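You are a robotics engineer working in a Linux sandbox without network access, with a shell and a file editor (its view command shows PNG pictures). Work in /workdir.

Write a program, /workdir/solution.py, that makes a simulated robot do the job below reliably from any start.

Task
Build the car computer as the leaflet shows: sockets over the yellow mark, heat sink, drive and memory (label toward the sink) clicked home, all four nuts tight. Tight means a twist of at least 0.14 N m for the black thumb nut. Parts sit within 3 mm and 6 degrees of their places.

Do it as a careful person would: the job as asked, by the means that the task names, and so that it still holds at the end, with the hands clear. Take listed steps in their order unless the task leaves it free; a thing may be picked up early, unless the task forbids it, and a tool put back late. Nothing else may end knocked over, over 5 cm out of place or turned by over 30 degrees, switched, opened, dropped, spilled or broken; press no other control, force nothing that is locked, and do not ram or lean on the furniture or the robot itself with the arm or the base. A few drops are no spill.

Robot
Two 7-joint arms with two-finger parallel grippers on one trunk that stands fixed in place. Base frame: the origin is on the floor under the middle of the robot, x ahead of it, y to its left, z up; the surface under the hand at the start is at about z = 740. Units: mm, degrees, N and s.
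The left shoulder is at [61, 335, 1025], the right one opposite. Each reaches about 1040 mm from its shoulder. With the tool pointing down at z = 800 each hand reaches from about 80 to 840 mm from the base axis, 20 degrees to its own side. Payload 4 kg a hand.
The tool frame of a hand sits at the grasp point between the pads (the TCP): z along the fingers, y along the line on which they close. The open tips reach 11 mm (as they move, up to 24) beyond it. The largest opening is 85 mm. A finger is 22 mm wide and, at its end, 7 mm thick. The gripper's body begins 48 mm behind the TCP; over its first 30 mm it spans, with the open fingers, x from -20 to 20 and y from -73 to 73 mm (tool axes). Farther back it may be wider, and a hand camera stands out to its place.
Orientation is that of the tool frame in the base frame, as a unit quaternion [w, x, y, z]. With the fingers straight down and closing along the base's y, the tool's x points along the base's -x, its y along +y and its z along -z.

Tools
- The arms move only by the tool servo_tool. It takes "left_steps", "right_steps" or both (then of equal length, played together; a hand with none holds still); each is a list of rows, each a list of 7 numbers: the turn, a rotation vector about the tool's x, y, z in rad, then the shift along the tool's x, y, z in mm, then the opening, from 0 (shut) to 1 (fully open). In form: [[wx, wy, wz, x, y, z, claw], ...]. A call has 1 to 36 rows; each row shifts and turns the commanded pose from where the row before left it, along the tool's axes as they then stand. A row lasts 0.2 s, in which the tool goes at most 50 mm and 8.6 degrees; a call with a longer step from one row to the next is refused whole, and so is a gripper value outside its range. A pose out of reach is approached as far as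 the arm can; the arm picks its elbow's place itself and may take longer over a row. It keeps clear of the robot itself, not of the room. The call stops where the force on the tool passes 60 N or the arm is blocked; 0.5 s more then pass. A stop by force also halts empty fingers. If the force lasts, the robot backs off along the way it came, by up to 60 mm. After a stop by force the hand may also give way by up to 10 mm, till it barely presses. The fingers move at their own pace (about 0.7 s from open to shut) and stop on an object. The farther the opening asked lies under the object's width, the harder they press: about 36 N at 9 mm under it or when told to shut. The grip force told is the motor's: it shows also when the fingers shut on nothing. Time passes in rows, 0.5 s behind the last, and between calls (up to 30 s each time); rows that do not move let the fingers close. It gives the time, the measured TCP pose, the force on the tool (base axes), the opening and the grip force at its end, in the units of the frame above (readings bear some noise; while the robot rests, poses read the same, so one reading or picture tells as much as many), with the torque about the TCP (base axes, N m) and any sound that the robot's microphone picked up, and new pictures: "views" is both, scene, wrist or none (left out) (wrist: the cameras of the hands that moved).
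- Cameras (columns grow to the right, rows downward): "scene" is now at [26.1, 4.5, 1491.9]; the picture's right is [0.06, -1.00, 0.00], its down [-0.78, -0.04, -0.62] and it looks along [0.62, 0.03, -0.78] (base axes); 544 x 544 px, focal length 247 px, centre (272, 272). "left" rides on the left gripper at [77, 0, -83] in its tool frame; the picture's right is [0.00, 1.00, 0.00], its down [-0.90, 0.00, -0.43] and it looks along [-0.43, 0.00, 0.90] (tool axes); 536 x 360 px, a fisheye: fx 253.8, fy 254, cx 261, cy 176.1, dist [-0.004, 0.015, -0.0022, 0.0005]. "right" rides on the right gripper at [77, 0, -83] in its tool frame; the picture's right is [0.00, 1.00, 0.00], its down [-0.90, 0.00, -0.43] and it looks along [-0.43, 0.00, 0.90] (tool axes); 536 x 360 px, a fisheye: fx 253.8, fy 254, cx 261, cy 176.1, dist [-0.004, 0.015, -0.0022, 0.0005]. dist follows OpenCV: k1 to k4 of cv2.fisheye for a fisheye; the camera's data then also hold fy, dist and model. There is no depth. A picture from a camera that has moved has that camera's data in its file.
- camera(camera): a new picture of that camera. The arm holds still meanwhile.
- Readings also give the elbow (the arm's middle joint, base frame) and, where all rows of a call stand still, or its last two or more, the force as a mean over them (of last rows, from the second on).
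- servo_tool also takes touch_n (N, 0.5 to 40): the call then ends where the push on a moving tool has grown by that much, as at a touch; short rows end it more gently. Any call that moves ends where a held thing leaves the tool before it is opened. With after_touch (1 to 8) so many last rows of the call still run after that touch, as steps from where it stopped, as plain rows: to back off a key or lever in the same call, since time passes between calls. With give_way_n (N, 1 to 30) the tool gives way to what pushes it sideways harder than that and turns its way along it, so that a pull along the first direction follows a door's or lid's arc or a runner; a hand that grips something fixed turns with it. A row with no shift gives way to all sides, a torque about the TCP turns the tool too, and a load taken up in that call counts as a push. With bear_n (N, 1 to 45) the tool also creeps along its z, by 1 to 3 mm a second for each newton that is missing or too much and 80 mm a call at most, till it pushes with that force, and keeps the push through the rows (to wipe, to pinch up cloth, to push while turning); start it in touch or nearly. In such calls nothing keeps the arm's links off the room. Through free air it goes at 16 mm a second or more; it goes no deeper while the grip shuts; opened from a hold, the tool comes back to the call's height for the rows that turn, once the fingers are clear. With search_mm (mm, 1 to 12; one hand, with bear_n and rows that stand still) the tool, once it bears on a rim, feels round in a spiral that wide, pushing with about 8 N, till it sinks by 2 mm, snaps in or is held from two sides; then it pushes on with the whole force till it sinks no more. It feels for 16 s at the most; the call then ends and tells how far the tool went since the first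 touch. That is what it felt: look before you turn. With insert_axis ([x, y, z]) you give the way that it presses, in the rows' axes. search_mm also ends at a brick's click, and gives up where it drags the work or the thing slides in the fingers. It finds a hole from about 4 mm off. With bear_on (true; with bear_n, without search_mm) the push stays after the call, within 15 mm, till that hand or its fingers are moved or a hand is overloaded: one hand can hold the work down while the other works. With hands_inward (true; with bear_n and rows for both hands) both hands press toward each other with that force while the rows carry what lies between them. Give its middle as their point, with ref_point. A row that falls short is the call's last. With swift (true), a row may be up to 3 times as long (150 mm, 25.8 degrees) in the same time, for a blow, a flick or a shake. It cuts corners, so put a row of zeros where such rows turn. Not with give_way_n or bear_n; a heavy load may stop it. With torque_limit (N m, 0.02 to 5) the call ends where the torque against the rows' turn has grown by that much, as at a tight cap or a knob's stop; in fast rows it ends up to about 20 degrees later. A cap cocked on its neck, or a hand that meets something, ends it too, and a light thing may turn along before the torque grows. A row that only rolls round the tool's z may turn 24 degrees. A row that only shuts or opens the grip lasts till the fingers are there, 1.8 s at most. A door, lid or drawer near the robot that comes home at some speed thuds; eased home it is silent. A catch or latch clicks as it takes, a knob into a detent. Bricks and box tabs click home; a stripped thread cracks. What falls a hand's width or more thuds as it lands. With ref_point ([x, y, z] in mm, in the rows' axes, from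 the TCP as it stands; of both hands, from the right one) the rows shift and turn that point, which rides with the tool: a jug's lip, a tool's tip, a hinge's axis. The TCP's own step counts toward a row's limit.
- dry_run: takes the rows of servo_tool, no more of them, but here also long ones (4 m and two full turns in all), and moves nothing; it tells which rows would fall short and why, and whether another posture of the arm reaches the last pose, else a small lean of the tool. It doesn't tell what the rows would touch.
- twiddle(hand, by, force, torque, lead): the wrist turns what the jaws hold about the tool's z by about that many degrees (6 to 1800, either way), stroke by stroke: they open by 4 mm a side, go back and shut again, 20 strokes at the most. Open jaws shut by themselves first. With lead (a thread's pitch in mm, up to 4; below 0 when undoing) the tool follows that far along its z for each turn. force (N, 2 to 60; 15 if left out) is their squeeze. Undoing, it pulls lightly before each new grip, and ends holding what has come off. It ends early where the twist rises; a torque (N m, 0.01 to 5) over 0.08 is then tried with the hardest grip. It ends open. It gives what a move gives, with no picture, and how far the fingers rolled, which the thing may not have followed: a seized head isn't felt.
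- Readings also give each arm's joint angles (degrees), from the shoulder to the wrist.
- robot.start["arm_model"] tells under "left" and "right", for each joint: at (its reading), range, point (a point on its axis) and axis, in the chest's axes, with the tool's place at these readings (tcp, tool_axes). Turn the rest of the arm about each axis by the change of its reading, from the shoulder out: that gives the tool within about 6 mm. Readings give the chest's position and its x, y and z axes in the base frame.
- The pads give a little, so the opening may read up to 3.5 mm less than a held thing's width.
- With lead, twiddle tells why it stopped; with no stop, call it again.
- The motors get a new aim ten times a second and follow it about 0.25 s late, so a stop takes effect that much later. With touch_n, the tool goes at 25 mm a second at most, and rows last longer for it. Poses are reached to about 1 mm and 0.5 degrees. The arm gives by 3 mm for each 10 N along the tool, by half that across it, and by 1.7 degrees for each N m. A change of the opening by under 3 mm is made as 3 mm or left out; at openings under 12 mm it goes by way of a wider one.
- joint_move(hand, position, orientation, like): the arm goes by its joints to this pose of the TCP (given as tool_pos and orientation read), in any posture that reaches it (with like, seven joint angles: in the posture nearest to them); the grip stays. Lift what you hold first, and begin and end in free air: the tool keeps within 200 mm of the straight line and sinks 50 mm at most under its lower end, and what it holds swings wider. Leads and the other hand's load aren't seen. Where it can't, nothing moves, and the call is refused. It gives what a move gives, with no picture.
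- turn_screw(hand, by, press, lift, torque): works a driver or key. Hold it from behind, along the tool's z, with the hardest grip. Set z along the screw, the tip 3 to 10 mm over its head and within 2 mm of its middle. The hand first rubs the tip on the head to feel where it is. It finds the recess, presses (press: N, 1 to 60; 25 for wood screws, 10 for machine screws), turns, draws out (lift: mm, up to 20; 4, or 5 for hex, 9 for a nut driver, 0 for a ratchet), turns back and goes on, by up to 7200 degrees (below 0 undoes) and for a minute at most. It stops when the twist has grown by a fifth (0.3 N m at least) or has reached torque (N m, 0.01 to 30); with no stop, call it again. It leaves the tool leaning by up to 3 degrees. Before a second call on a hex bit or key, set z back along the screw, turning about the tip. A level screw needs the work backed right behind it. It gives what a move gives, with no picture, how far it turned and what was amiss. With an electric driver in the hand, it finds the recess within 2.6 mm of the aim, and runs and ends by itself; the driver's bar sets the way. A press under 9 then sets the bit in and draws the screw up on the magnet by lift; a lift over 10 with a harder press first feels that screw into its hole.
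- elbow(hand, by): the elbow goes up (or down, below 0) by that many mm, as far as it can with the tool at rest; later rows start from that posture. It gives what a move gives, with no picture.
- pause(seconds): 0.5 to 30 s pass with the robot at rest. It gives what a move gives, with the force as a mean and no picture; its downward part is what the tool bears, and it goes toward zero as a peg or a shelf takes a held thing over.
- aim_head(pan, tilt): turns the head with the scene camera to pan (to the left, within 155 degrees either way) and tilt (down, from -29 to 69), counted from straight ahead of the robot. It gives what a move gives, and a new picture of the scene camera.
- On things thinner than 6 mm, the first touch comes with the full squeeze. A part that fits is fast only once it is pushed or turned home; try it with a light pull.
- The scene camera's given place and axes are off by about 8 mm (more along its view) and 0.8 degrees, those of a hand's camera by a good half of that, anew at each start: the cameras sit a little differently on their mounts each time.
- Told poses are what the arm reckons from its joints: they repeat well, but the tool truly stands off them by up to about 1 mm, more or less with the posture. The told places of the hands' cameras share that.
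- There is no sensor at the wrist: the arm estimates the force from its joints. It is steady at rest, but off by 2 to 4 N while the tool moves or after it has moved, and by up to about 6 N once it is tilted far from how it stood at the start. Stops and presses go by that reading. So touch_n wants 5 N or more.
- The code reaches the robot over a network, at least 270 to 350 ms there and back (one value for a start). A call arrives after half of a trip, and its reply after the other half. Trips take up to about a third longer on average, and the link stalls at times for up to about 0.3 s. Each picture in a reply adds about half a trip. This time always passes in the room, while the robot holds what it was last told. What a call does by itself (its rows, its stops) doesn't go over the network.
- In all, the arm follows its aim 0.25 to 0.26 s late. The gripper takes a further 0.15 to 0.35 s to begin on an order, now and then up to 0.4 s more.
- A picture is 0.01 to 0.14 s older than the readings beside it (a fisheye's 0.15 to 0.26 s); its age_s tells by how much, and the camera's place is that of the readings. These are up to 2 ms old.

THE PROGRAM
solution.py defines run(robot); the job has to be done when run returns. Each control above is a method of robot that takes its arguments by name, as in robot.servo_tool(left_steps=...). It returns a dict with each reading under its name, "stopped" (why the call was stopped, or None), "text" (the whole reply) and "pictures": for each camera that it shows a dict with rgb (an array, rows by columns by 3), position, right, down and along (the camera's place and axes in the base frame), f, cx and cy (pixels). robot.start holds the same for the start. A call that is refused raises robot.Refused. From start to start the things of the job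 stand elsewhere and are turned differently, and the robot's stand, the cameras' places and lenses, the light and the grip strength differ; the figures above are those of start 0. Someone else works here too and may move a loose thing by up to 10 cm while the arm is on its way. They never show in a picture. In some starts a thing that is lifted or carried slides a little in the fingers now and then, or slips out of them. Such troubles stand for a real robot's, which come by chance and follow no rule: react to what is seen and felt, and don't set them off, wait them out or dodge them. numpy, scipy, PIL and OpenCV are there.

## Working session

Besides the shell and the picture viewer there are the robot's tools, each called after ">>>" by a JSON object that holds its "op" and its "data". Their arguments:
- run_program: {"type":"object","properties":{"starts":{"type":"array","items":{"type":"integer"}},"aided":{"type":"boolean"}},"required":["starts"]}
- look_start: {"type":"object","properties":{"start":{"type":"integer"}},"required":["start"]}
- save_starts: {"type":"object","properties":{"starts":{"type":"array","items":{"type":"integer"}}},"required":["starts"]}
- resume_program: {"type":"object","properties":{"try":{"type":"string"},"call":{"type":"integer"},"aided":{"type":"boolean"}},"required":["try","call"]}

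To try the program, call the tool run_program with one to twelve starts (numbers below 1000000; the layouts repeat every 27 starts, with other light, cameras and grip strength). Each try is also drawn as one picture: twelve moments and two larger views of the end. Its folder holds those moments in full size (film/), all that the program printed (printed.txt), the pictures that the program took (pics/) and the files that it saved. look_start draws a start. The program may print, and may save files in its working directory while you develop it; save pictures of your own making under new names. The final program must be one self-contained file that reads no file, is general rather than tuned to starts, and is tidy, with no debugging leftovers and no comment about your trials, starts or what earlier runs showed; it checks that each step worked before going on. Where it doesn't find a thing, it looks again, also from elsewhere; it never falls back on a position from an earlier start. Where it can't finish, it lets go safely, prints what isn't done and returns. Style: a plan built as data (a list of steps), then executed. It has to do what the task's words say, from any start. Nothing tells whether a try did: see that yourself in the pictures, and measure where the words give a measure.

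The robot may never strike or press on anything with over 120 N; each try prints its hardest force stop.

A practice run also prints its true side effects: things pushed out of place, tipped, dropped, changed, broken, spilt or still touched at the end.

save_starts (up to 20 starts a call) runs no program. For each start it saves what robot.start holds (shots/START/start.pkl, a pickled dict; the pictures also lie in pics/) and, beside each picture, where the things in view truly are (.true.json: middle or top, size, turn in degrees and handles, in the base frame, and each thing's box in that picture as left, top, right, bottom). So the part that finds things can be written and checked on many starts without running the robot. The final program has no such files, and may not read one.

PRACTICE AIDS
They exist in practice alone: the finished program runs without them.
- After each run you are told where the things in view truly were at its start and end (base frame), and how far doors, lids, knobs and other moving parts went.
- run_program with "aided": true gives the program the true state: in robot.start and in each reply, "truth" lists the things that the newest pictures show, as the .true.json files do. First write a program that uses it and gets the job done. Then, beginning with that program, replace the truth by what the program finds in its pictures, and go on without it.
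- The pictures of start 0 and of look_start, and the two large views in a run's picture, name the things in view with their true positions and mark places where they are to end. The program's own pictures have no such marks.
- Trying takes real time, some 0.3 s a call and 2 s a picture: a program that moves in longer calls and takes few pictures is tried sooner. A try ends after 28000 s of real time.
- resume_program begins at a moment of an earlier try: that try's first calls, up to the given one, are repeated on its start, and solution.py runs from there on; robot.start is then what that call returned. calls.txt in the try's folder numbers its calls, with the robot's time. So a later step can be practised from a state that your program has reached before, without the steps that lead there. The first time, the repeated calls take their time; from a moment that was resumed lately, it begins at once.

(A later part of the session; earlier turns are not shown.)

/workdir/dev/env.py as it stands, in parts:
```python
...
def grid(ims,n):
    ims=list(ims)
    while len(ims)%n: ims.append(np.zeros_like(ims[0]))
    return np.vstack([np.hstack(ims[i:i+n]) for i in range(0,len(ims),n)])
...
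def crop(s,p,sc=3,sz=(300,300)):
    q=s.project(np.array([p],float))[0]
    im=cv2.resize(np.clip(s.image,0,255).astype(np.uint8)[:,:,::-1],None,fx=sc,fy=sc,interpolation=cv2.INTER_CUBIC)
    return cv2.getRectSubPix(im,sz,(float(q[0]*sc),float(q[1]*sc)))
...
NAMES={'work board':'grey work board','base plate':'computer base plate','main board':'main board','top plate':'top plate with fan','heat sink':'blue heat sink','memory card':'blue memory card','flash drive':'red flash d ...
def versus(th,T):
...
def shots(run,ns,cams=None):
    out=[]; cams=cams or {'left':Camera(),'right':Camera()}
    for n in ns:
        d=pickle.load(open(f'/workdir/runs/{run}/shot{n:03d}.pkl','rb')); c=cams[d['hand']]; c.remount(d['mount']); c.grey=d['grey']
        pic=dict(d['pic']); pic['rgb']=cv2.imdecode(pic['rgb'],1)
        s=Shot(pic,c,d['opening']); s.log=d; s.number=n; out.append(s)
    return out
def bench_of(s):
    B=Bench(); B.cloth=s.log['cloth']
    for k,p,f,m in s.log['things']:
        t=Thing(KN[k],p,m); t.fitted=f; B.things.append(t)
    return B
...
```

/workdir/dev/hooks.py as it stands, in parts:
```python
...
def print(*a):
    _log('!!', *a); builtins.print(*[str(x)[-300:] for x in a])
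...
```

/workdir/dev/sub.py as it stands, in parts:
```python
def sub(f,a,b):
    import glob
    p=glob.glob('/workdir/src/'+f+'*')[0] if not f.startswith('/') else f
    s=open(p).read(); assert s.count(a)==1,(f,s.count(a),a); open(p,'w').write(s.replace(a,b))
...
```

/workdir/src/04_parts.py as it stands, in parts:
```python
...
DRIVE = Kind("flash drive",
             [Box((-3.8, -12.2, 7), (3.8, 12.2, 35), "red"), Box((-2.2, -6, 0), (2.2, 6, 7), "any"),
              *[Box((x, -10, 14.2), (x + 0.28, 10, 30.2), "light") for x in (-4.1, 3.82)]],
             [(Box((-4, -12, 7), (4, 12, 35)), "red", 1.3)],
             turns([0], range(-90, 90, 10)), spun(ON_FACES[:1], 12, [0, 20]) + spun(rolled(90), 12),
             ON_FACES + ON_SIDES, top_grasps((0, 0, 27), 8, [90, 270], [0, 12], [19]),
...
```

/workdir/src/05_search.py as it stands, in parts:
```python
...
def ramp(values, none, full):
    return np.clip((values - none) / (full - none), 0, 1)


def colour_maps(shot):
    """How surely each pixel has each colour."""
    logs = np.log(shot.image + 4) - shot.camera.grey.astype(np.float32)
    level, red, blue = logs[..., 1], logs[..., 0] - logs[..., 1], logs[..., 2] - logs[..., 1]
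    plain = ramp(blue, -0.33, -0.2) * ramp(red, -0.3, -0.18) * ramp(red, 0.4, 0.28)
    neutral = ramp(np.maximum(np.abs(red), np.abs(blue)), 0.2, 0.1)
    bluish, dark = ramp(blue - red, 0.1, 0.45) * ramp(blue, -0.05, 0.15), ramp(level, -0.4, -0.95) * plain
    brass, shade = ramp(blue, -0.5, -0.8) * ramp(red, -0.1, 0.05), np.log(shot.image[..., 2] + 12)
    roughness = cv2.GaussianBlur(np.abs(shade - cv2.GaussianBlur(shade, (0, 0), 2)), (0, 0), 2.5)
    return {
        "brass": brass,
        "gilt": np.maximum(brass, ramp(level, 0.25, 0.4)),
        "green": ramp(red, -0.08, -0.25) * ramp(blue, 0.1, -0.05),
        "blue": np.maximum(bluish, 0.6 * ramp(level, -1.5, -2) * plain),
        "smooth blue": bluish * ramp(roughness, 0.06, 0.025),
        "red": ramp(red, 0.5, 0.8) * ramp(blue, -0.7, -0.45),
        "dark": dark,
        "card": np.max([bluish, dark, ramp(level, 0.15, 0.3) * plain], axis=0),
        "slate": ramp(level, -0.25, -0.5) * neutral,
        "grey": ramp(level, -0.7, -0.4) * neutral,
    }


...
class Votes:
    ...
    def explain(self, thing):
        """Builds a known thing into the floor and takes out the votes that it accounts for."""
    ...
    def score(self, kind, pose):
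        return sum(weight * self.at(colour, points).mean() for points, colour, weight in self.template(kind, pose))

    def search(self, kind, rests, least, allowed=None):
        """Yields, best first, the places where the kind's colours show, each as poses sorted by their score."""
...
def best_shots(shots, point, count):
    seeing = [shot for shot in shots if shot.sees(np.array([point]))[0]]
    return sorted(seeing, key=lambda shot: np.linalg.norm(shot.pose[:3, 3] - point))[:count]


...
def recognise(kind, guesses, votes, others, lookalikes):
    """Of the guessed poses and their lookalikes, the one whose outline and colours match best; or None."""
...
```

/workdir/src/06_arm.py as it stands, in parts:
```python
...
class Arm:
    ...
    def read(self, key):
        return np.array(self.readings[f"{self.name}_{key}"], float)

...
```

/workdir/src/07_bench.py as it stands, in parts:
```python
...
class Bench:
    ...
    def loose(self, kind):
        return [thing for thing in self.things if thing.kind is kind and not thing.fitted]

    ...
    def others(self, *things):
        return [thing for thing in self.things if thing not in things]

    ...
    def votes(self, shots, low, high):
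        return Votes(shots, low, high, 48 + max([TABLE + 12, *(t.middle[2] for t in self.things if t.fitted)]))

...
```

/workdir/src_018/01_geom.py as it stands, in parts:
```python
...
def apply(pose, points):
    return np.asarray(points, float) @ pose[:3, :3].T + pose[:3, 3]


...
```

```bash
cd /workdir; cat dev/env.py; echo; cat dev/hooks.py; echo; cat dev/card_off.py
```

```text
import glob,pickle,sys,os
_ns=globals()
for _f in sorted(glob.glob('/workdir/src/*.py')):
    exec(compile(open(_f).read(),_f,'exec'),_ns)
def draw(shot,items,scale=3,crop=None,reach=1.5,flip=False):
    im=cv2.resize(np.clip(shot.image,0,255).astype(np.uint8)[:,:,::-1],None,fx=scale,fy=scale,interpolation=cv2.INTER_CUBIC)
    allp=[]
    for solids,pose in items:
        eye=shot.pose[:3,3]
        pts=np.concatenate([p[0] for s in solids if s.tint for p in s.outline(apply(inverse(pose),eye))])
        w=apply(pose,pts); k=~hidden(solids,pose,eye,w,-.15); w=w[k]; vis=shot.sees(w)
        for p,v in zip(shot.project(w),vis):
            q=(p+.5)*scale-.5; allp.append(q)
            if abs(q).max()<1e4: cv2.circle(im,(int(round(q[0]*16)),int(round(q[1]*16))),14,(0,255,255) if v else (255,0,255),-1,cv2.LINE_AA,4)
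    if crop:
        allp=np.array(allp); c=(allp.min(0)+allp.max(0))/2
        im=cv2.getRectSubPix(im,(crop[0],crop[1]),(float(c[0]),float(c[1])))
    return im
def grid(ims,n):
    ims=list(ims)
    while len(ims)%n: ims.append(np.zeros_like(ims[0]))
    return np.vstack([np.hstack(ims[i:i+n]) for i in range(0,len(ims),n)])
def load(run,pat='*'):
    out=[]; cams={'left':Camera(),'right':Camera()}
    for f in sorted(glob.glob(f'/workdir/runs/{run}/shot{pat}.pkl')):
        d=pickle.load(open(f,'rb')); c=cams[d['hand']]; c.remount(d['mount'])
        if 'grey' in d: c.grey=d['grey']
        s=Shot(d['pic'],c,d['opening']); s.log=d; out.append(s)
    return out
def show(s,scale=3,crop=(400,400),raw=False):
    items=[(globals()[n],p) for n,p in s.log['items']]
    if not items: return cv2.resize(np.clip(s.image,0,255).astype(np.uint8)[:,88:448,::-1],crop,interpolation=cv2.INTER_CUBIC)
    return draw(s,items,scale,crop)
def loadcal(r):
    M=pickle.load(open('/workdir/dev/mounts.pkl','rb'))[r]; S=load(r)
    for h in ('left','right'):
        C=[s for s in S if s.log['hand']==h and s.log['tag']=='survey']; C[0].camera.remount(M[h]); C[0].camera.balance(C)
    return S,pickle.load(open(f'/workdir/runs/{r}/truth.pkl','rb')),M
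RUNS=[os.path.basename(d) for d in sorted(glob.glob('/workdir/runs/01[12]_start*'))]
def crop(s,p,sc=3,sz=(300,300)):
    q=s.project(np.array([p],float))[0]
    im=cv2.resize(np.clip(s.image,0,255).astype(np.uint8)[:,:,::-1],None,fx=sc,fy=sc,interpolation=cv2.INTER_CUBIC)
    return cv2.getRectSubPix(im,sz,(float(q[0]*sc),float(q[1]*sc)))
np.set_printoptions(suppress=True,linewidth=200)
import time
NAMES={'work board':'grey work board','base plate':'computer base plate','main board':'main board','top plate':'top plate with fan','heat sink':'blue heat sink','memory card':'blue memory card','flash drive':'red flash drive','spacer':'brass spacer','thumb nut':'black thumb nut'}
def versus(th,T):
    c=apply(th.pose,(corners_of(th.kind.solids).min(0)+corners_of(th.kind.solids).max(0))/2); tt=[t for t in T if t['name']==NAMES[th.kind.name]]
    t=min(tt,key=lambda t:np.linalg.norm(t['centre'][:2]-c[:2])) if tt else None
    if t is None or np.linalg.norm(t['centre'][:2]-c[:2])>15: return f"{th.match:.2f}({c[0]:.0f},{c[1]:.0f})"
    d=c-t['centre']; o=f"{th.match:.2f}[{d[0]:.0f},{d[1]:.0f},{d[2]:.0f}"
    if t['tilt'] or tilt_of(th.pose)>2: o+=f" T{tilt_of(th.pose):.0f}/{t['tilt']}"
    per={'heat sink':90,'top plate':180,'flash drive':180}.get(th.kind.name,360)
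    if th.kind.name not in('spacer','thumb nut'):
        e=(heading(th.pose[:3,0])-t['yaw']-90+per/2)%per-per/2
        if abs(e)>1.5: o+=f" y{e:.0f}"
    return o+']'
KN={k.name:k for k in (WORK,*KINDS)}
def shots(run,ns,cams=None):
    out=[]; cams=cams or {'left':Camera(),'right':Camera()}
    for n in ns:
        d=pickle.load(open(f'/workdir/runs/{run}/shot{n:03d}.pkl','rb')); c=cams[d['hand']]; c.remount(d['mount']); c.grey=d['grey']
        pic=dict(d['pic']); pic['rgb']=cv2.imdecode(pic['rgb'],1)
        s=Shot(pic,c,d['opening']); s.log=d; s.number=n; out.append(s)
    return out
def bench_of(s):
    B=Bench(); B.cloth=s.log['cloth']
    for k,p,f,m in s.log['things']:
        t=Thing(KN[k],p,m); t.fitted=f; B.things.append(t)
    return B
def raw(s,sc=1): return cv2.resize(np.clip(s.image,0,255).astype(np.uint8)[:,:,::-1],None,fx=sc,fy=sc,interpolation=cv2.INTER_CUBIC)



# ======== development hooks (not part of the program) ========
import pickle, time, traceback, json
np.set_printoptions(suppress=True, linewidth=200, precision=1)
_D = dict(n=0, shot=0, job=None, truth={}, events=[])
_NAMES={'work board':'grey work board','base plate':'computer base plate','main board':'main board','top plate':'top plate with fan','heat sink':'blue heat sink','memory card':'blue memory card','flash drive':'red flash drive','spacer':'brass spacer','thumb nut':'black thumb nut'}
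def _t():
    return _D['job'].arms[0].readings.get('t', 0) if _D['job'] else 0
import builtins
_file = open('log.txt', 'w')
def _log(*a):
    builtins.print(f"[{_D['n']}|{_t():.0f}]", *a, flush=True, file=_file)
def print(*a):
    _log('!!', *a); builtins.print(*[str(x)[-300:] for x in a])
def _p(pose):
    return f"({pose[0,3]:.1f},{pose[1,3]:.1f},{pose[2,3]:.1f} y{heading(pose[:3,0]):.1f} t{tilt_of(pose):.1f})"
def _vs(th):
    T = _D['truth'].get(_NAMES[th.kind.name])
    if not T: return ''
    cs = corners_of(th.kind.solids); c = apply(th.pose, (cs.min(0)+cs.max(0))/2)
    t = min(T, key=lambda t: np.linalg.norm(t['centre'][:2]-c[:2])); d = c-t['centre']
    return f" vs[{d[0]:.0f},{d[1]:.0f},{d[2]:.0f} y{t['yaw']} T{t['tilt']}]"
def _th(th):
    return f"{th.kind.name}{_p(th.pose)} m{th.match:.2f}{_vs(th)}"
def _wrap(owner, name, after=None, before=None):
    old = getattr(owner, name) if not isinstance(owner, dict) else owner[name]
    def new(*a, **k):
        c = time.process_time()
        if before: before(*a, **k)
        r = old(*a, **k)
        if after: after(r, time.process_time()-c, *a, **k)
        return r
    if isinstance(owner, dict): owner[name] = new
    else: setattr(owner, name, new)
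def _init(r, c, job, robot):
    _D['job'] = job; _truth(robot.start)
def _truth(reply):
    if reply.get('truth'):
        by = {}
        for t in reply['truth']:
            if 'centre' in t: by.setdefault(t['name'], []).append(t)
        _D['truth'].update(by)
_wrap(Job, '__init__', _init)
def _call(r, c, arm, control, **k):
    _D['n'] += 1; _truth(r)
    if control == 'camera':
        pic = dict(r['pictures'][arm.name]); _D['pic'] = pic
        return
    opts = {a: b for a, b in k.items() if a not in ('views', 'hand', 'insert_axis', 'like', 'position', 'orientation') and not a.endswith('_steps')}
    heard = [l for l in r['text'].splitlines() if l.startswith(('heard', 'fingers rolled', 'sank', 'search'))]
    rows = len(k.get(arm.name+'_steps', ()))
    st = (r['stopped'] or '').replace('the force on the tool changed by as much as was asked', 'TOUCH')[:110]
    lean = angle_between(-UP, arm.pose[:3, 2])
    if opts or st or heard or arm.load or arm.read('elbow')[2] < 1150 or arm.lowest(arm.pose) < ROOF-1 or _D.get('all'):
        _log(f"  {arm.name[0]} {control[:5]} {rows}", *(f"{a}={b}" for a, b in opts.items()), arm.pose[:3, 3], f"j{arm.read('joint angles')[4:].round()} l{lean:.0f} e{arm.read('elbow')[2]:.0f} F", arm.read('ft_force'), f"w{arm.opening:.1f}", st, *heard)
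    if 'search_mm' in k or (st and 'TOUCH' not in st and control != 'twiddle'): _log('     TEXT', arm.read('joint angles'), [l for l in r['text'].splitlines() if not l.startswith(('left_', 'right_', 'chest', 'head', 't:', 'stopped'))])
_wrap(Arm, 'call', _call)
def _look(shot, c, arm):
    pic = _D['pic']; shot.number = _D['shot']; _D['shot'] += 1
    pic['rgb'] = cv2.imencode('.png', np.asarray(pic['rgb'], np.uint8))[1]
    B = _D['job'].bench
    pickle.dump(dict(pic=pic, hand=arm.name, mount=arm.camera.mount, grey=arm.camera.grey, opening=arm.opening, call=_D['n'], t=_t(), truth=_D['truth'],
                     things=[(t.kind.name, t.pose, t.fitted, t.match) for t in B.things], cloth=B.cloth, load=arm.load and arm.load.kind.name, held=arm.held), open(f"shot{shot.number:03d}.pkl", 'wb'))
_wrap(Arm, 'look', _look)
def _nums(shots): return ','.join(str(getattr(s, 'number', '?')) for s in shots)
_last = {}
_wrap(globals(), 'fit', lambda r, c, *a, **k: _last.update(fit=r))
def _measure(r, c, job, thing, shots, *a, **k):
    old = _last['old']; pose, share = _last['fit']
    _log(f" measure #{_nums(shots)} {thing.kind.name} {r} share {share:.2f} moved", pose[:3, 3]-old[:3, 3], f"{gap(old, pose)[1]:.1f}deg ->", _p(pose), _vs(thing))
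_wrap(Job, 'measure', _measure, lambda job, thing, *a, **k: _last.update(old=thing.pose.copy()))
def _hold(r, c, job, way, shot):
    d = inverse(_last['held']) @ way.arm.held; e = way.grasp.pose @ way.arm.held
    _log(f" hold #{shot.number} share {_last['fit'][1]:.2f} change", d[:3, 3], rotation_vector(d[:3, :3]), 'total', e[:3, 3], rotation_vector(e[:3, :3]), _vs(way.thing))
_wrap(Job, 'check_hold', _hold, lambda job, way, shot: _last.update(held=way.arm.held.copy()))
def _stock(r, c, bench, shots, *a, **k):
    _log(f"stock #{shots[0].number}-{shots[-1].number} cpu {c:.0f} cloth {len(bench.cloth)}")
    for t in bench.things: _log('      ', _th(t))
_wrap(Bench, 'take_stock', _stock)
_wrap(Bench, 'refresh', lambda r, c, b, shots, *a: _log(f" refresh #{_nums(shots)} cpu {c:.1f}", *map(_th, r), '| loose', {k.name[:2]: len(b.loose(k)) for k in (SINK, SPACER, NUT)}))
_wrap(Bench, 'find_again', lambda r, c, b, shots: _log(f" find_again #{_nums(shots)}", r, _th(b.the(BASE))))
_wrap(globals(), 'calibrate', lambda r, c, things, shots: _log(f"calibrate #{_nums(shots)} share {r[1]:.2f} cpu {c:.0f}", np.array2string(shots[0].camera.mount, precision=2), _p(r[0][0])))
def _way(way):
    ln = [angle_between(-UP, (p@way.grasp.pose)[:3, 2]) for p in (way.start, way.goal)]
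    return f"{way.arm.name} {way.thing.kind.name} cost {way.cost:.0f} {_p(way.start)} -> {_p(way.goal)} lean {ln[0]:.0f},{ln[1]:.0f} grasp {way.grasp.pose[:3,3]}"
_route = Planner.route
def _forced(planner, thing, seat):
    if _D.get('force') is not None and thing.kind in planner.bench.upset and thing.kind not in _D['force'] and tilt_of(thing.pose) > 45:
        _D['force'].add(thing.kind); _log(' forced drag')
        return None, False
    return _route(planner, thing, seat)
Planner.route = _forced
_wrap(Planner, 'route', lambda r, c, *a: _log(f" route way={bool(r[0])} final={r[1]} cpu {c:.1f}"))
_wrap(Planner, 'way_out', lambda r, c, p, th: _log(f" DRAG {r[0].name} cpu {c:.1f}", _p(r[1]), '->', _p(r[2])))
_wrap(Job, 'pick', None, lambda job, way: _log(' PICK', _way(way)))
_wrap(Job, 'bring', lambda r, c, job, way, step: _log(' home', r[:3, 3]))
_wrap(Bench, 'height_in', lambda r, c, b, kind, seat, shots: _log(f" height_in #{_nums(shots)} {kind.name} {r if r is None else round(r, 1)} share {_last['fit'][1]:.2f}", _vs(Thing(kind, b.place(seat)))))
_wrap(Arm, 'swing_elbow', lambda r, c, arm, path: _log(f" swing {arm.name} cpu {c:.1f}", _last['ja'], '->', arm.read('joint angles')), lambda arm, path: _last.update(ja=arm.read('joint angles')))
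_wrap(Job, 'recover', None, lambda job: _log(' recover'))
_wrap(globals(), 'carry_out', lambda r, c, job, step: _log(f"=== {step.name} {'done' if r else 'FAILED'} cpu {c:.0f}"), lambda job, step: _log('=== begin', step.name))
_glide = Arm.glide
_D['drops'] = {}
_rng = np.random.default_rng(0)
def _dropping(arm, path):
    todo = arm.load and _D['drops'].get(arm.load.kind.name)
    if not todo or len(path) < 8 or arm.lowest(path[len(path)//2]) < ROOF - 25 or _D.get('once') is arm.load:
        return _glide(arm, path)
    share, tilt = todo.pop(0)
    if share is None:
        _D['once'] = arm.load
        return _glide(arm, path)
    high = [k for k, p in enumerate(path) if arm.lowest(p) > ROOF - 25]
    k = high[int(share * (len(high) - 1))]
    _glide(arm, path[:k + 1])
    if tilt:
        over = frame(arm.aim[:3, 3], spin(spin(UP, _rng.uniform(0, 360))[:, 0], tilt) @ arm.aim[:3, :3])
        arm.move(arm.within_reach(raised(over, 10)), speed=20)
    thing, arm.load = arm.load, None
    arm.grip(arm.opening + 8); arm.grip(0)
    _log(' DROPPED', thing.kind.name, thing.middle)
    thing.lose()
    raise Trouble('dropped on purpose')
Arm.glide = _dropping
_run = run
def _dog(*a):
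    raise RuntimeError('watchdog')
def run(robot):
    import signal
    try:
        signal.signal(signal.SIGVTALRM, _dog); signal.setitimer(signal.ITIMER_VIRTUAL, 900)
        signal.signal(signal.SIGALRM, _dog); signal.setitimer(signal.ITIMER_REAL, 7000)
    except Exception as e:
        print('no watchdog', e)
    try:
        n = min(_STARTS, key=lambda n: math.dist(_STARTS[n], [*robot.start['left_tool_pos'], *robot.start['right_tool_pos']])) if '_STARTS' in globals() else None
        if '_DROPS' in globals() and n in _DROPS:
            _D['drops'], last = _DROPS[n]; _log('start', n, _DROPS[n])
            del PLAN[[s.name for s in PLAN].index(last) + 1:]
            if n in globals().get('_FORCE_DRAG', ()):
                _D['force'] = set()
        _run(robot)
    except Exception:
        print(traceback.format_exc())
    import resource
    _log('END cpu', round(time.process_time()), 'MB', resource.getrusage(0).ru_maxrss//1024)

"""Re-runs close looks for a kind on stored pictures: card_off.py KIND run:shots ..."""
exec(open('/workdir/dev/env.py').read())
import re
K=globals()[sys.argv[1]]

def cases(run):
    out=[]; on=False
    for l in open(f'/workdir/runs/{run}/log.txt'):
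        if '=== begin' in l: on=l.strip().endswith({CARD:'memory',DRIVE:'drive',SINK:'heat sink'}[K])
        m=re.search(r'refresh #([\d,]+)',l)
        if on and m: out.append([int(x) for x in m.group(1).split(',')])
    return out
for a in sys.argv[2:]:
    run,*ns=a.split(':')
    for ns in ([[int(x) for x in ns[0].split(',')]] if ns else cases(run)[:1]):
        S=shots(run,ns); B=bench_of(S[-1]); T=S[-1].log['truth'][NAMES[K.name]]; c=np.array(T[0]['centre'],float)
        if ':' in a: B.upset={K}
        for t in B.loose(K): t.match=0; t.pose=K.resting(np.eye(3),np.r_[c[:2],TABLE])
        t0=time.time(); got=B.refresh(S,c,60 if len(ns)<3 else 130,K); o=''
        for g in got:
            o+=versus(g,T)+f" up{g.pose[2,:3].round(1)} x{heading(g.pose[:3,0]):.0f} z{heading(g.pose[:3,2]):.0f} | T{T[0]['tilt']} y{T[0]['yaw']} flips"
            V=B.votes(S,c[:2]-100,c[:2]+100); oth=B.others(g)
            for t in oth: V.explain(t)
            for f in K.lookalikes:
                p,sh=fit(K.solids,g.pose@f,best_shots(S,g.middle,3),resting_slack(g.pose),(4,2.5,1.5,1.5),covers_of(oth)); o+=f" {sh+.5*V.score(K,p):.2f}{evidence(Thing(K,p),S,covers_of(oth)):+.2f}"
        print(run,ns,o,f'{time.time()-t0:.0f}s',flush=True)
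```

```bash
cd /workdir; grep -n -A60 'drive' runs/019_start1/log.txt | grep -v servo_tool | cut -c1-200 | head -90; ls runs/019_start1 | head -20; ls runs/019_start1 | wc -l
```

```text
1:[0|0] start 1 ({'flash drive': [(0.5, 0)], 'memory card': [(0.97, 0)]}, 'memory')
2-[0|0] === begin finding the parts
3-[38|52] stock #0-11 cpu 6 cloth 0
4-[38|52]        work board(724.7,-62.0,752.0 y0.1 t0.0) m0.98 vs[-1,0,-1 y-90.0 T0]
5-[38|52]        base plate(676.5,-70.3,756.8 y119.1 t0.5) m1.20 vs[-2,-1,-1 y28.0 T0]
6-[59|88] calibrate #12,13,14,15,16,17,18 share 0.85 cpu 0 [-0.23 -2.44  0.47 -0.2   0.04  0.29] (678.5,-69.7,756.6 y118.5 t0.1)
7-[81|123] calibrate #19,20,21,22,23,24,25 share 0.85 cpu 0 [ 1.3  -2.73  3.36 -0.12  0.5  -0.35] (677.0,-70.2,756.6 y118.5 t0.1)
8-[81|123]  refresh #19,20,21,22,23,24,25 cpu 5.2 base plate(677.0,-70.2,756.6 y118.5 t0.1) m1.33 vs[-1,-1,-1 y28.0 T0] | loose {'he': 0, 'sp': 0, 'th': 0}
9-[81|123] stock #0-11 cpu 17 cloth 0
10-[81|123]        work board(726.4,-62.6,752.0 y-0.1 t0.0) m1.15 vs[0,-1,-1 y-90.0 T0]
11-[81|123]        base plate(677.0,-70.2,756.6 y118.5 t0.1) m1.33 vs[-1,-1,-1 y28.0 T0]
12-[81|123]        main board(790.8,136.2,762.1 y0.1 t0.9) m1.29 vs[-0,-2,-2 y-90.0 T0]
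13-[81|123]        heat sink(627.0,124.9,751.0 y63.7 t0.7) m1.24 vs[-0,-1,-1 y154.0 T0]
14-[81|123]        top plate(791.0,-263.0,764.7 y-0.1 t0.2) m1.17 vs[1,-1,-1 y-90.0 T0]
15:[81|123]        flash drive(626.0,182.0,751.8 y-0.9 t0.2) m0.87 vs[-0,-1,-2 y-90.0 T0]
16-[81|123]        memory card(686.1,181.5,751.6 y-0.2 t0.4) m1.22 vs[-0,-1,-1 y-90.0 T0]
17-[81|123]        spacer(661.0,-394.7,739.9 y-3.6 t0.2) m1.31 vs[1,-1,0 y-157.0 T0]
18-[81|123]        spacer(700.9,-392.7,739.8 y-14.1 t0.3) m1.27 vs[1,-1,0 y10.0 T0]
19-[81|123]        spacer(530.7,-161.7,739.1 y3.3 t0.1) m1.17 vs[1,-1,-0 y-26.0 T0]
20-[81|123]        spacer(517.7,-268.7,739.7 y14.2 t0.3) m1.07 vs[1,-1,0 y159.0 T0]
21-[81|123]        thumb nut(587.1,-352.4,751.5 y-0.5 t1.5) m1.35 vs[1,-1,-0 y138.0 T0]
22-[81|123]        thumb nut(545.0,-216.7,739.4 y-94.9 t2.1) m1.29 vs[1,-1,-0 y103.0 T0]
23-[81|123]        thumb nut(617.9,-430.6,739.7 y12.3 t0.0) m1.18 vs[1,-1,0 y-104.0 T0]
24-[81|123]        thumb nut(544.4,-261.4,754.8 y0.2 t179.9) m1.01 vs[0,-0,0 y-89.0 T180]
25-[81|123] === finding the parts done cpu 30
26-[81|123] === begin base plate
27-[81|123]  PICK left base plate cost 9 (677.0,-70.2,756.6 y118.5 t0.1) -> (646.5,7.5,758.0 y-0.1 t0.0) lean 0,0 grasp [44.  54.  40.3]
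28-[82|155]   l servo 35 [608.1 -57.7 861.6] j[ -23.   80. -105.] l0 e1229 F [-1.   0.  -0.6] w16.3 
29-[83|155]  measure #26 base plate True share 0.83 moved [ 0.3  1.1 -0.6] 0.2deg -> (677.3,-69.1,756.0 y118.4 t0.2)  vs[-1,-0,0 y28.0 T0]
30-[84|156]   l servo 1 [608.9 -56.1 853.1] j[ -23.   79. -105.] l0 e1227 F [0.1 0.  0.4] w16.3 
31-[85|160]   l servo 15 touch_n=11 [609.  -55.8 798.1] j[ -23.   72. -104.] l0 e1207 F [-0.5 -0.2  0.7] w16.3 
32-[86|161]   l servo 1 [608.9 -55.7 798.1] j[ -23.   72. -104.] l0 e1207 F [-0.6 -0.1  0.8] w4.4 
33-[87|164]   l servo 4 [609.3 -56.1 813.2] j[ -23.   75. -104.] l0 e1211 F [ 0.4 -0.3 -7.5] w4.4 
34-[88|173]   l servo 36 [669.3  58.1 818.6] j[ -5.  72. -10.] l0 e1228 F [-1.2 -1.4 -7.6] w4.4 
35-[89|176]   l servo 10 [690.2  61.4 817.6] j[ 0. 76. 16.] l0 e1206 F [-0.4  0.1 -7.4] w4.4 
36-[90|177]   l servo 1 [690.8  61.9 807.5] j[-0. 74. 16.] l0 e1202 F [ 0.2  1.3 -6.2] w4.4 
37-[91|179]   l servo 6 touch_n=9 [690.9  61.8 806.5] j[-0. 75. 17.] l1 e1199 F [-0.8  0.3 -3.8] w4.4 stopped in row 5 (left hand): TOUCH; the commanded pose now lies on the row's line, as far along a
38-[92|181]   l servo 5 touch_n=9 [691.   61.8 806.5] j[-0. 75. 17.] l1 e1199 F [-1.2 -0.3 -3.8] w4.4 stopped in row 4 (left hand): TOUCH; the commanded pose now lies on the row's line, as far along a
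39-[93|182]   l servo 1 [690.2  61.  806.8] j[ 0. 74. 16.] l0 e1201 F [ 0.  -0.3 -0.2] w12.7 
40-[94|185]   l servo 8 [689.6  60.4 866.7] j[ 0. 82. 16.] l0 e1219 F [-0.4 -1.2 -1.1] w12.7 
41-[94|185]  recover
42-[95|186]   l servo 1 [689.5  60.7 866.2] j[ 0. 82. 16.] l0 e1219 F [-0.5 -0.9 -1.2] w12.7 
43-[102|195]  refresh #27,28 cpu 5.5 base plate(653.6,2.3,756.6 y7.2 t0.2) m1.48 vs[-0,-1,-1 y-83.0 T0] | loose {'he': 1, 'sp': 4, 'th': 4}
44-[102|195] === base plate done cpu 6
45-[102|195] === begin main board
46-[108|210]  refresh #29,30 cpu 2.9 main board(790.7,136.4,762.0 y-0.1 t0.4) m1.09 vs[-1,-2,-2 y-90.0 T0] | loose {'he': 1, 'sp': 4, 'th': 4}
47-[108|210]  route way=True final=True cpu 0.0
48-[108|210]  PICK left main board cost 27 (790.7,136.4,762.0 y-0.1 t0.4) -> (653.6,2.3,769.6 y7.2 t0.0) lean 12,12 grasp [-4.4 16.  24.8]
49-[109|217]   l servo 9 [780.  152.5 822.1] j[ -5.  61. -13.] l12 e1214 F [-1.5 -0.5 -1.1] w58.0 
50-[110|217]  measure #31 main board True share 0.74 moved [-0.3  0.3 -0.3] 0.2deg -> (790.4,136.7,761.7 y-0.2 t0.4)  vs[-1,-1,-2 y-90.0 T0]
51-[111|219]   l servo 1 [780.9 153.7 812. ] j[ -5.  60. -12.] l12 e1209 F [-0.5 -1.5  0.5] w58.0 
52-[112|221]   l servo 1 [780.6 152.5 812.9] j[ -5.  61. -13.] l12 e1209 F [ 0.3 -0.3 -0.5] w58.0 
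53-[113|224]   l servo 8 touch_n=11 [786.5 152.6 786.6] j[ -5.  60. -12.] l12 e1188 F [-1.  -0.3  0.7] w58.0 
54-[114|225]   l servo 1 [786.5 152.9 787. ] j[ -5.  60. -13.] l12 e1188 F [-1.6 -0.1  0.5] w46.0 
55-[115|227]   l servo 4 [786.5 153.  801.5] j[ -5.  62. -13.] l12 e1195 F [-0.1 -0.9 -2.8] w46.0 
56-[116|230]   l servo 12 [647.7  18.1 874.7] j[ -4.  59. -34.] l12 e1293 F [ 0.   0.3 -1. ] w46.0 
57-[117|230]  hold #32 share 0.16 change [-0.2 -0.1 -0. ] [0.1 0.  0.1] total [-0.7 -0.1 -0.6] [0.1 0.  0.1]  vs[-0,-1,-2 y-83.0 T0]
58-[117|230]  measure #32 base plate True share 1.00 moved [ 0.3 -0.3 -0.1] 0.0deg -> (653.9,2.1,757.9 y7.2 t0.0)  vs[-0,-1,0 y-83.0 T0]
59-[118|232]   l servo 2 touch_n=9 [648.2  17.9 859. ] j[ -4.  57. -34.] l12 e1287 F [-0.6 -1.2  0.8] w46.0 
60-[119|232]  hold #33 share 0.20 change [-0. -0. -0.] [ 0.   0.1 -0.1] total [-0.7 -0.1 -0.6] [0.1 0.1 0.1]  vs[-1,-1,-2 y-83.0 T0]
61-[119|232]  measure #33 base plate True share 1.00 moved [-0.3 -0.1 -0. ] 0.0deg -> (653.6,1.9,758.0 y7.2 t0.0)  vs[-0,-1,0 y-83.0 T0]
62-[120|234]   l servo 1 [648.3  18.1 856.2] j[ -4.  56. -34.] l12 e1286 F [-1.1 -0.8  0.1] w46.0 
63-[120|234]  home [647.8  17.5 794.9]
64-[121|236]   l servo 7 touch_n=9 [647.5  17.7 845.7] j[ -4.  55. -35.] l12 e1282 F [-0.8 -1.5 -0.2] w46.0 
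65-[122|240]   l servo 14 touch_n=9 [648.2  17.9 793.9] j[ -5.  49. -35.] l12 e1259 F [ 0.4 -0.8 -1.3] w46.0 
66-[123|241]   l servo 1 [648.4  17.8 794.3] j[ -5.  49. -35.] l12 e1260 F [ 0.4 -0.9 -0.5] w55.3 
67-[124|243]   l servo 5 [642.4  17.2 825.4] j[ -4.  52. -36.] l12 e1277 F [-0.2  0.  -2.1] w55.3 
68-[130|252]  measure #34,35 base plate True share 0.88 moved [-0.1  0.  -1.8] 0.1deg -> (653.5,2.0,756.2 y7.2 t0.1)  vs[-0,-1,0 y-83.0 T0]
69-[130|252]  height_in #34,35 main board -1.4 share 0.74  vs[-1,-1,-0 y-83.0 T0]
70-[130|252] === main board done cpu 4
71-[130|252] === begin heat sink
72-[136|262]  refresh #36,37 cpu 3.4 heat sink(626.1,125.4,751.1 y63.6 t2.1) m1.17 vs[-1,-1,-1 y154.0 T0] | loose {'he': 1, 'sp': 4, 'th': 4}
73-[136|262]  route way=True final=True cpu 0.0
74-[136|262]  PICK left heat sink cost 4 (626.1,125.4,751.1 y-26.4 t2.1) -> (651.5,17.9,772.6 y-82.8 t0.0) lean 2,0 grasp [ 0.   0.  30.6]
75-[137|269]   l servo 10 [627.4 123.9 811.2] j[-17.  64. -73.] l2 e1267 F [-1.   0.1 -1.1] w52.1 
--
96:[153|296] === begin drive
97:[159|305]  refresh #41,42 cpu 0.5 flash drive(625.8,182.1,752.4 y-0.1 t0.1) m1.13 vs[-0,-1,-1 y-90.0 T0] | loose {'he': 0, 'sp': 4, 'th': 4}
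98-[159|305]  route way=True final=True cpu 0.0
99:[159|305]  PICK left flash drive cost 13 (625.8,182.1,752.4 y-0.1 t0.1) -> (658.4,-30.6,771.6 y7.3 t0.0) lean 0,0 grasp [ 0.   0.  43.4]
100-[160|311]   l servo 19 [626.  182.2 823.3] j[14. 59. 66.] l0 e1293 F [-1.  -0.5 -0.1] w19.6 
101:[161|311]  measure #43 flash drive True share 0.68 moved [-0.4 -0.4  0.1] 0.9deg -> (625.4,181.7,752.5 y0.7 t0.1)  vs[-1,-1,-0 y-90.0 T0]
102-[162|312]   l servo 1 [625.5 182.  815.1] j[14. 58. 65.] l0 e1290 F [0.2 1.3 0.3] w19.6 
103-[163|314]   l servo 5 touch_n=11 [625.2 181.8 795.7] j[14. 56. 65.] l0 e1282 F [-1.   0.2  1.4] w19.6 
104-[164|316]   l servo 1 [625.2 181.8 796.2] j[14. 56. 65.] l0 e1282 F [-0.8  0.1  1.5] w8.0 
105-[165|317]   l servo 4 [626.  181.4 810.4] j[14. 58. 65.] l0 e1288 F [-1.  -0.2 -1.5] w8.0 
106-[166|320]   l servo 8 [641.2  76.2 890.6] j[12. 75. 56.] l0 e1280 F [0.  0.7 0. ] w8.0 
107:[168|322]  DROPPED flash drive [641.3  76.2 868.4]
108:[168|322] !! drive: dropped on purpose
109-[168|322]  recover
calls.txt
film
film.png
log.txt
pics
printed.txt
shot000.pkl
shot001.pkl
shot002.pkl
shot003.pkl
shot004.pkl
shot005.pkl
shot006.pkl
shot007.pkl
shot008.pkl
shot009.pkl
shot010.pkl
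shot011.pkl
shot012.pkl
shot013.pkl
165
```

```bash
cd /workdir; sed -n '109,$p' runs/019_start1/log.txt | grep -E 'refresh|stock #|!!|flash|DRAG|route|PICK' | cut -c1-170 | head -30
cat > /tmp/a.py <<'E'
exec(open('/workdir/dev/env.py').read())
import re
ims=[]
for run in (1,12,24,0):
    r=f'019_start{run}'; L=open(f'/workdir/runs/{r}/log.txt').read()
    L=L[L.index('DROPPED flash'):]
    ns=[int(x) for x in re.search(r'refresh #([\d,]+)',L).group(1).split(',')]
    S=shots(r,ns); c=np.array(S[-1].log['truth'][NAMES['flash drive']][0]['centre'],float); print(run,ns,S[-1].log['truth'][NAMES['flash drive']])
    a,b=map(int,re.search(r'stock #(\d+)-(\d+)',L).groups())
    S2=shots(r,range(a,b+1))
    for s in best_shots(S,c,2)+best_shots(S2,c,3): ims.append(crop(s,c,3,(220,220)))
    while len(ims)%5: ims.append(np.zeros((220,220,3),np.uint8))
cv2.imwrite('/workdir/v/a.png',grid(ims,5))
E
python /tmp/a.py
```

```text
[175|334]  height_in #44,45 flash drive None share 0.18  vs[56,-198,28 y-26.0 T96]
[184|353]  height_in #44,45,46,47,48 flash drive None share 0.19  vs[56,-198,28 y-26.0 T96]
[200|385]  refresh #49,50,51,52,53 cpu 6.6 | loose {'he': 0, 'sp': 4, 'th': 4}
[237|436] stock #54-65 cpu 14 cloth 0
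[237|436]        flash drive(610.9,181.9,761.7 y6.2 t97.0) m0.98 vs[-0,-1,-1 y-26.0 T96]
[253|479]  refresh #66,67,68,69,70 cpu 4.6 flash drive(610.7,181.9,762.1 y5.4 t97.4) m1.02 vs[-0,-1,-1 y-26.0 T96] | loose {'he': 0, 'sp': 4, 'th': 4}
[253|479]  route way=True final=False cpu 0.2
[253|479]  PICK right flash drive cost 112 (610.7,181.9,762.1 y5.4 t97.4) -> (486.0,167.9,744.1 y-45.0 t90.0) lean 15,1 grasp [-20.8   0.   11.4]
[256|493]  measure #71 flash drive True share 0.88 moved [1.3 0.9 0.2] 0.5deg -> (612.0,182.8,762.3 y5.4 t97.2)  vs[1,-0,-1 y-26.0 T96]
[282|540]  refresh #73,74,75,76,77 cpu 3.7 | loose {'he': 0, 'sp': 4, 'th': 4}
[319|588] stock #78-89 cpu 16 cloth 0
[319|588] !! drive: no loose flash drive is to be seen
[325|613]  height_in #90,91 flash drive None share 0.17  vs[175,-182,45 y1.0 T90]
[334|632]  height_in #90,91,92,93,94 flash drive None share 0.16  vs[175,-182,45 y1.0 T90]
[372|681] stock #95-106 cpu 17 cloth 0
[372|681] !! drive: no loose flash drive is to be seen
[378|707]  height_in #107,108 flash drive None share 0.16  vs[175,-182,45 y1.0 T90]
[387|725]  height_in #107,108,109,110,111 flash drive None share 0.19  vs[175,-182,45 y1.0 T90]
[425|773] stock #112-123 cpu 16 cloth 0
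[425|773] !! drive: no loose flash drive is to be seen
[431|797]  height_in #124,125 flash drive None share 0.19  vs[175,-182,45 y1.0 T90]
[440|815]  height_in #124,125,126,127,128 flash drive None share 0.22  vs[175,-182,45 y1.0 T90]
[478|863] stock #129-140 cpu 14 cloth 0
[478|863] !! drive: no loose flash drive is to be seen
[484|887]  height_in #141,142 flash drive None share 0.16  vs[175,-182,45 y1.0 T90]
[493|906]  height_in #141,142,143,144,145 flash drive None share 0.12  vs[175,-182,45 y1.0 T90]
[531|953] stock #146-157 cpu 14 cloth 0
[531|953] !! drive: no loose flash drive is to be seen
[532|970] !! Not done: drive, memory
1 [49, 50, 51, 52, 53] [{'name': 'red flash drive', 'centre': [604.0, 167.0, 761.0], 'size': [25.0, 8.0, 36.0], 'yaw': -26.0, 'tilt': 96, 'foot_top_z': [752.0, 769.0]}]
12 [46, 47, 48, 49, 50] [{'name': 'red flash drive', 'centre': [569.0, 177.0, 764.0], 'size': [25.0, 8.0, 36.0], 'yaw': 22.0, 'tilt': 90, 'foot_top_z': [752.0, 777.0]}]
24 [46, 47, 48, 49, 50] [{'name': 'red flash drive', 'centre': [567.0, 121.0, 759.0], 'size': [25.0, 8.0, 36.0], 'yaw': -147.0, 'tilt': 82, 'foot_top_z': [751.0, 766.0]}]
0 [46, 47, 48, 49, 50] [{'name': 'red flash drive', 'centre': [661.0, 115.0, 759.0], 'size': [25.0, 8.0, 36.0], 'yaw': -138.0, 'tilt': 81, 'foot_top_z': [751.0, 768.0]}]
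```

View /workdir/v/a.png

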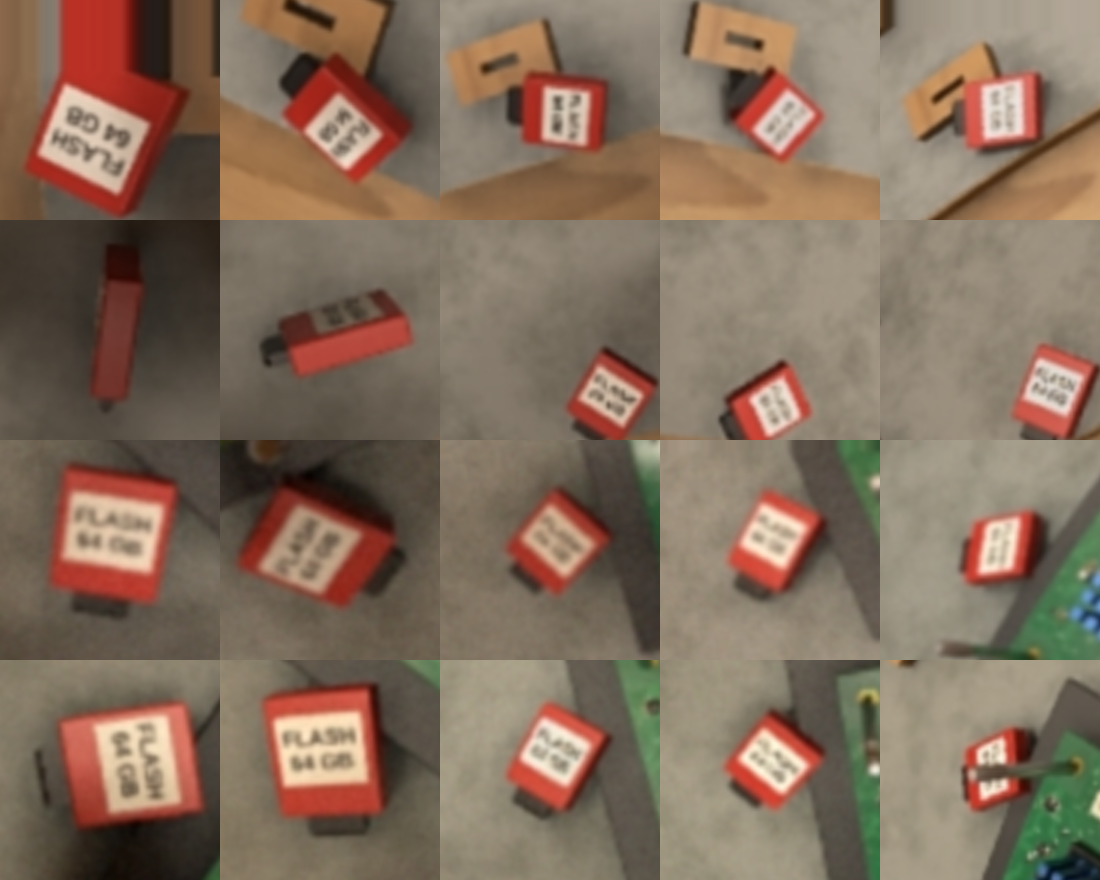

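```bash
cd /workdir; cat > /tmp/b.py <<'E'
exec(open('/workdir/dev/env.py').read())
K=DRIVE
for run,ns in (('019_start1',range(73,78)),('019_start24',range(46,51)),('019_start0',range(46,51))):
    S=shots(run,ns); B=bench_of(S[-1]); T=S[-1].log['truth'][NAMES[K.name]]; c=np.array(T[0]['centre'],float)
    B.upset={K}
    V=B.votes(S,c[:2]-100,c[:2]+100); oth=B.others(*B.loose(K))
    for t in oth: V.explain(t)
    cell=V.cell(c); print(run,c,V.colours['red'][cell[0]-8:cell[0]+9,cell[1],cell[2]].round(1))
    for gs in itertools.islice(V.search(K,K.rests+K.tumbles,0.0,B.within_field),3):
        print('  ',apply(gs[0],K.middle).round(),gs[0][2,:3].round(1),round(V.score(K,gs[0]),2))
        t=recognise(K,gs,V,oth,K.lookalikes)
        if t: print('      ',versus(t,T),round(V.score(K,t.pose),2))
E
python /tmp/b.py
```

```text
019_start1 [485. 151. 744.] [0.  0.  0.  0.5 0.1 0.  0.  0.  0.  0.  0.  0.  0.2 0.3 0.  0.  0. ]
   [482. 156. 752.] [0. 1. 0.] 0.59
       0.49[4,6,9 T90/90 y12] 0.55
   [485. 134. 752.] [0. 1. 0.] 0.39
       0.37[8,-12,8 T90/90 y20] 0.28
019_start24 [567. 121. 759.] [0.  0.  0.2 0.7 0.8 0.4 0.  0.  0.  0.  0.  0.  0.  0.  0.5 0.  0. ]
   [564. 128. 764.] [0. 1. 0.] 0.61
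       0.53[-1,6,4 T90/82 y7] 0.55
   [582. 114. 764.] [0. 1. 0.] 0.35
       0.39(572,107) 0.31
019_start0 [661. 115. 759.] [0.  0.  0.1 0.9 0.9 0.9 0.5 0.  0.  0.  0.  0.  0.  0.  0.  0.2 0. ]
   [656. 120. 764.] [0. 1. 0.] 0.62
       0.55[-1,6,5 T90/81 y9] 0.55
   [666. 100. 770.] [0. 1. 0.] 0.31
       0.41(666,98) 0.28
```

```bash
cd /workdir; cat dev/sub.py dev/stock_off.py; cat > /tmp/e.py <<'E'
exec(open('/workdir/dev/sub.py').read())
sub('05','''def colour_maps(shot):''','''def filled(values):
    """A colour's map with each patch filled out to its hull, so that a label counts to the thing that bears it."""
    for contour in cv2.findContours((values > 0.5).astype(np.uint8), cv2.RETR_EXTERNAL, cv2.CHAIN_APPROX_SIMPLE)[0]:
        cv2.fillConvexPoly(values, cv2.convexHull(contour), 1.0)
    return values


def colour_maps(shot):''')
sub('05','''"red": ramp(red, 0.5, 0.8) * ramp(blue, -0.7, -0.45),''','''"red": filled(ramp(red, 0.5, 0.8) * ramp(blue, -0.7, -0.45)),''')
E
python /tmp/e.py; python /tmp/b.py; nproc
```

```text
def sub(f,a,b):
    import glob
    p=glob.glob('/workdir/src/'+f+'*')[0] if not f.startswith('/') else f
    s=open(p).read(); assert s.count(a)==1,(f,s.count(a),a); open(p,'w').write(s.replace(a,b))
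def between(f,a,b,new):
    import glob
    p=glob.glob('/workdir/src/'+f+'*')[0]; s=open(p).read(); i=s.index(a); j=s.index(b,i+1) if b else len(s); open(p,'w').write(s[:i]+new+s[j:])
exec(open('/workdir/dev/env.py').read())
up='-u' in sys.argv
for run in [a for a in sys.argv[1:] if a[0]!='-']:
    cams={'left':Camera(),'right':Camera()}
    S=shots(run,range(12),cams); C=shots(run,range(12,26),cams); L=shots(run,[26],cams)[0]
    for h,c in cams.items():
        last=[pickle.load(open(f,'rb')) for f in sorted(glob.glob(f'/workdir/runs/{run}/shot0[2-9]*.pkl'))[6:]]
        d=[d for d in last if d['hand']==h]
        if d: c.remount(d[0]['mount'])
        c.balance([s for s in S if s.log['hand']==h])
    T=[t for v in L.log['truth'].values() for t in v]
    B=Bench(); t0=time.time()
    if up: B.upset=set(KINDS)
    B.take_stock(S,[BASE]); o=[versus(B.the(BASE),T)]
    B.refresh(C[7:],B.the(BASE).middle,20,BASE); B.take_stock(S,known=B.loose(BASE))
    print(run[4:],o[0],'|',*(t.kind.name[:2]+versus(t,T) for t in B.things),f'{time.time()-t0:.0f}s',flush=True)
019_start1 [485. 151. 744.] [0.  0.  0.  0.5 0.6 0.8 0.8 0.8 0.8 0.8 0.8 0.8 0.8 0.6 0.  0.  0. ]
   [485. 146. 744.] [-1.  0.  0.] 0.94
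       1.38[-0,-1,-1 T90/90 y2] 0.87
   [488. 166. 748.] [-0.9 -0.3  0. ] 0.37
       0.35(485,171) 0.32
019_start24 [567. 121. 759.] [0.  0.  0.2 0.8 0.9 0.9 0.8 0.8 0.8 0.8 0.8 0.8 0.8 0.8 0.8 0.  0. ]
   [570. 118. 756.] [-1.  0.  0.] 0.99
       1.17[1,-0,0 T89/82 y-20] 0.92
   [560. 136. 760.] [-0.9 -0.3  0. ] 0.31
       0.25(555,137) 0.29
   [587. 108. 761.] [-0.9  0.   0.3] 0.23
       0.25(587,112) 0.26
019_start0 [661. 115. 759.] [0.  0.  0.3 0.9 0.9 0.9 0.8 0.8 0.8 0.6 0.6 0.6 0.6 0.6 0.6 0.6 0. ]
   [661. 112. 762.] [-1.  0.  0.] 0.93
       1.23[1,-1,-0 T84/81 y-47] 0.84
   [681. 105. 761.] [-0.9  0.   0.3] 0.29
       0.27(683,109) 0.24
   [658. 132. 767.] [0. 0. 1.] 0.25
       0.21(667,134) 0.26
2
```

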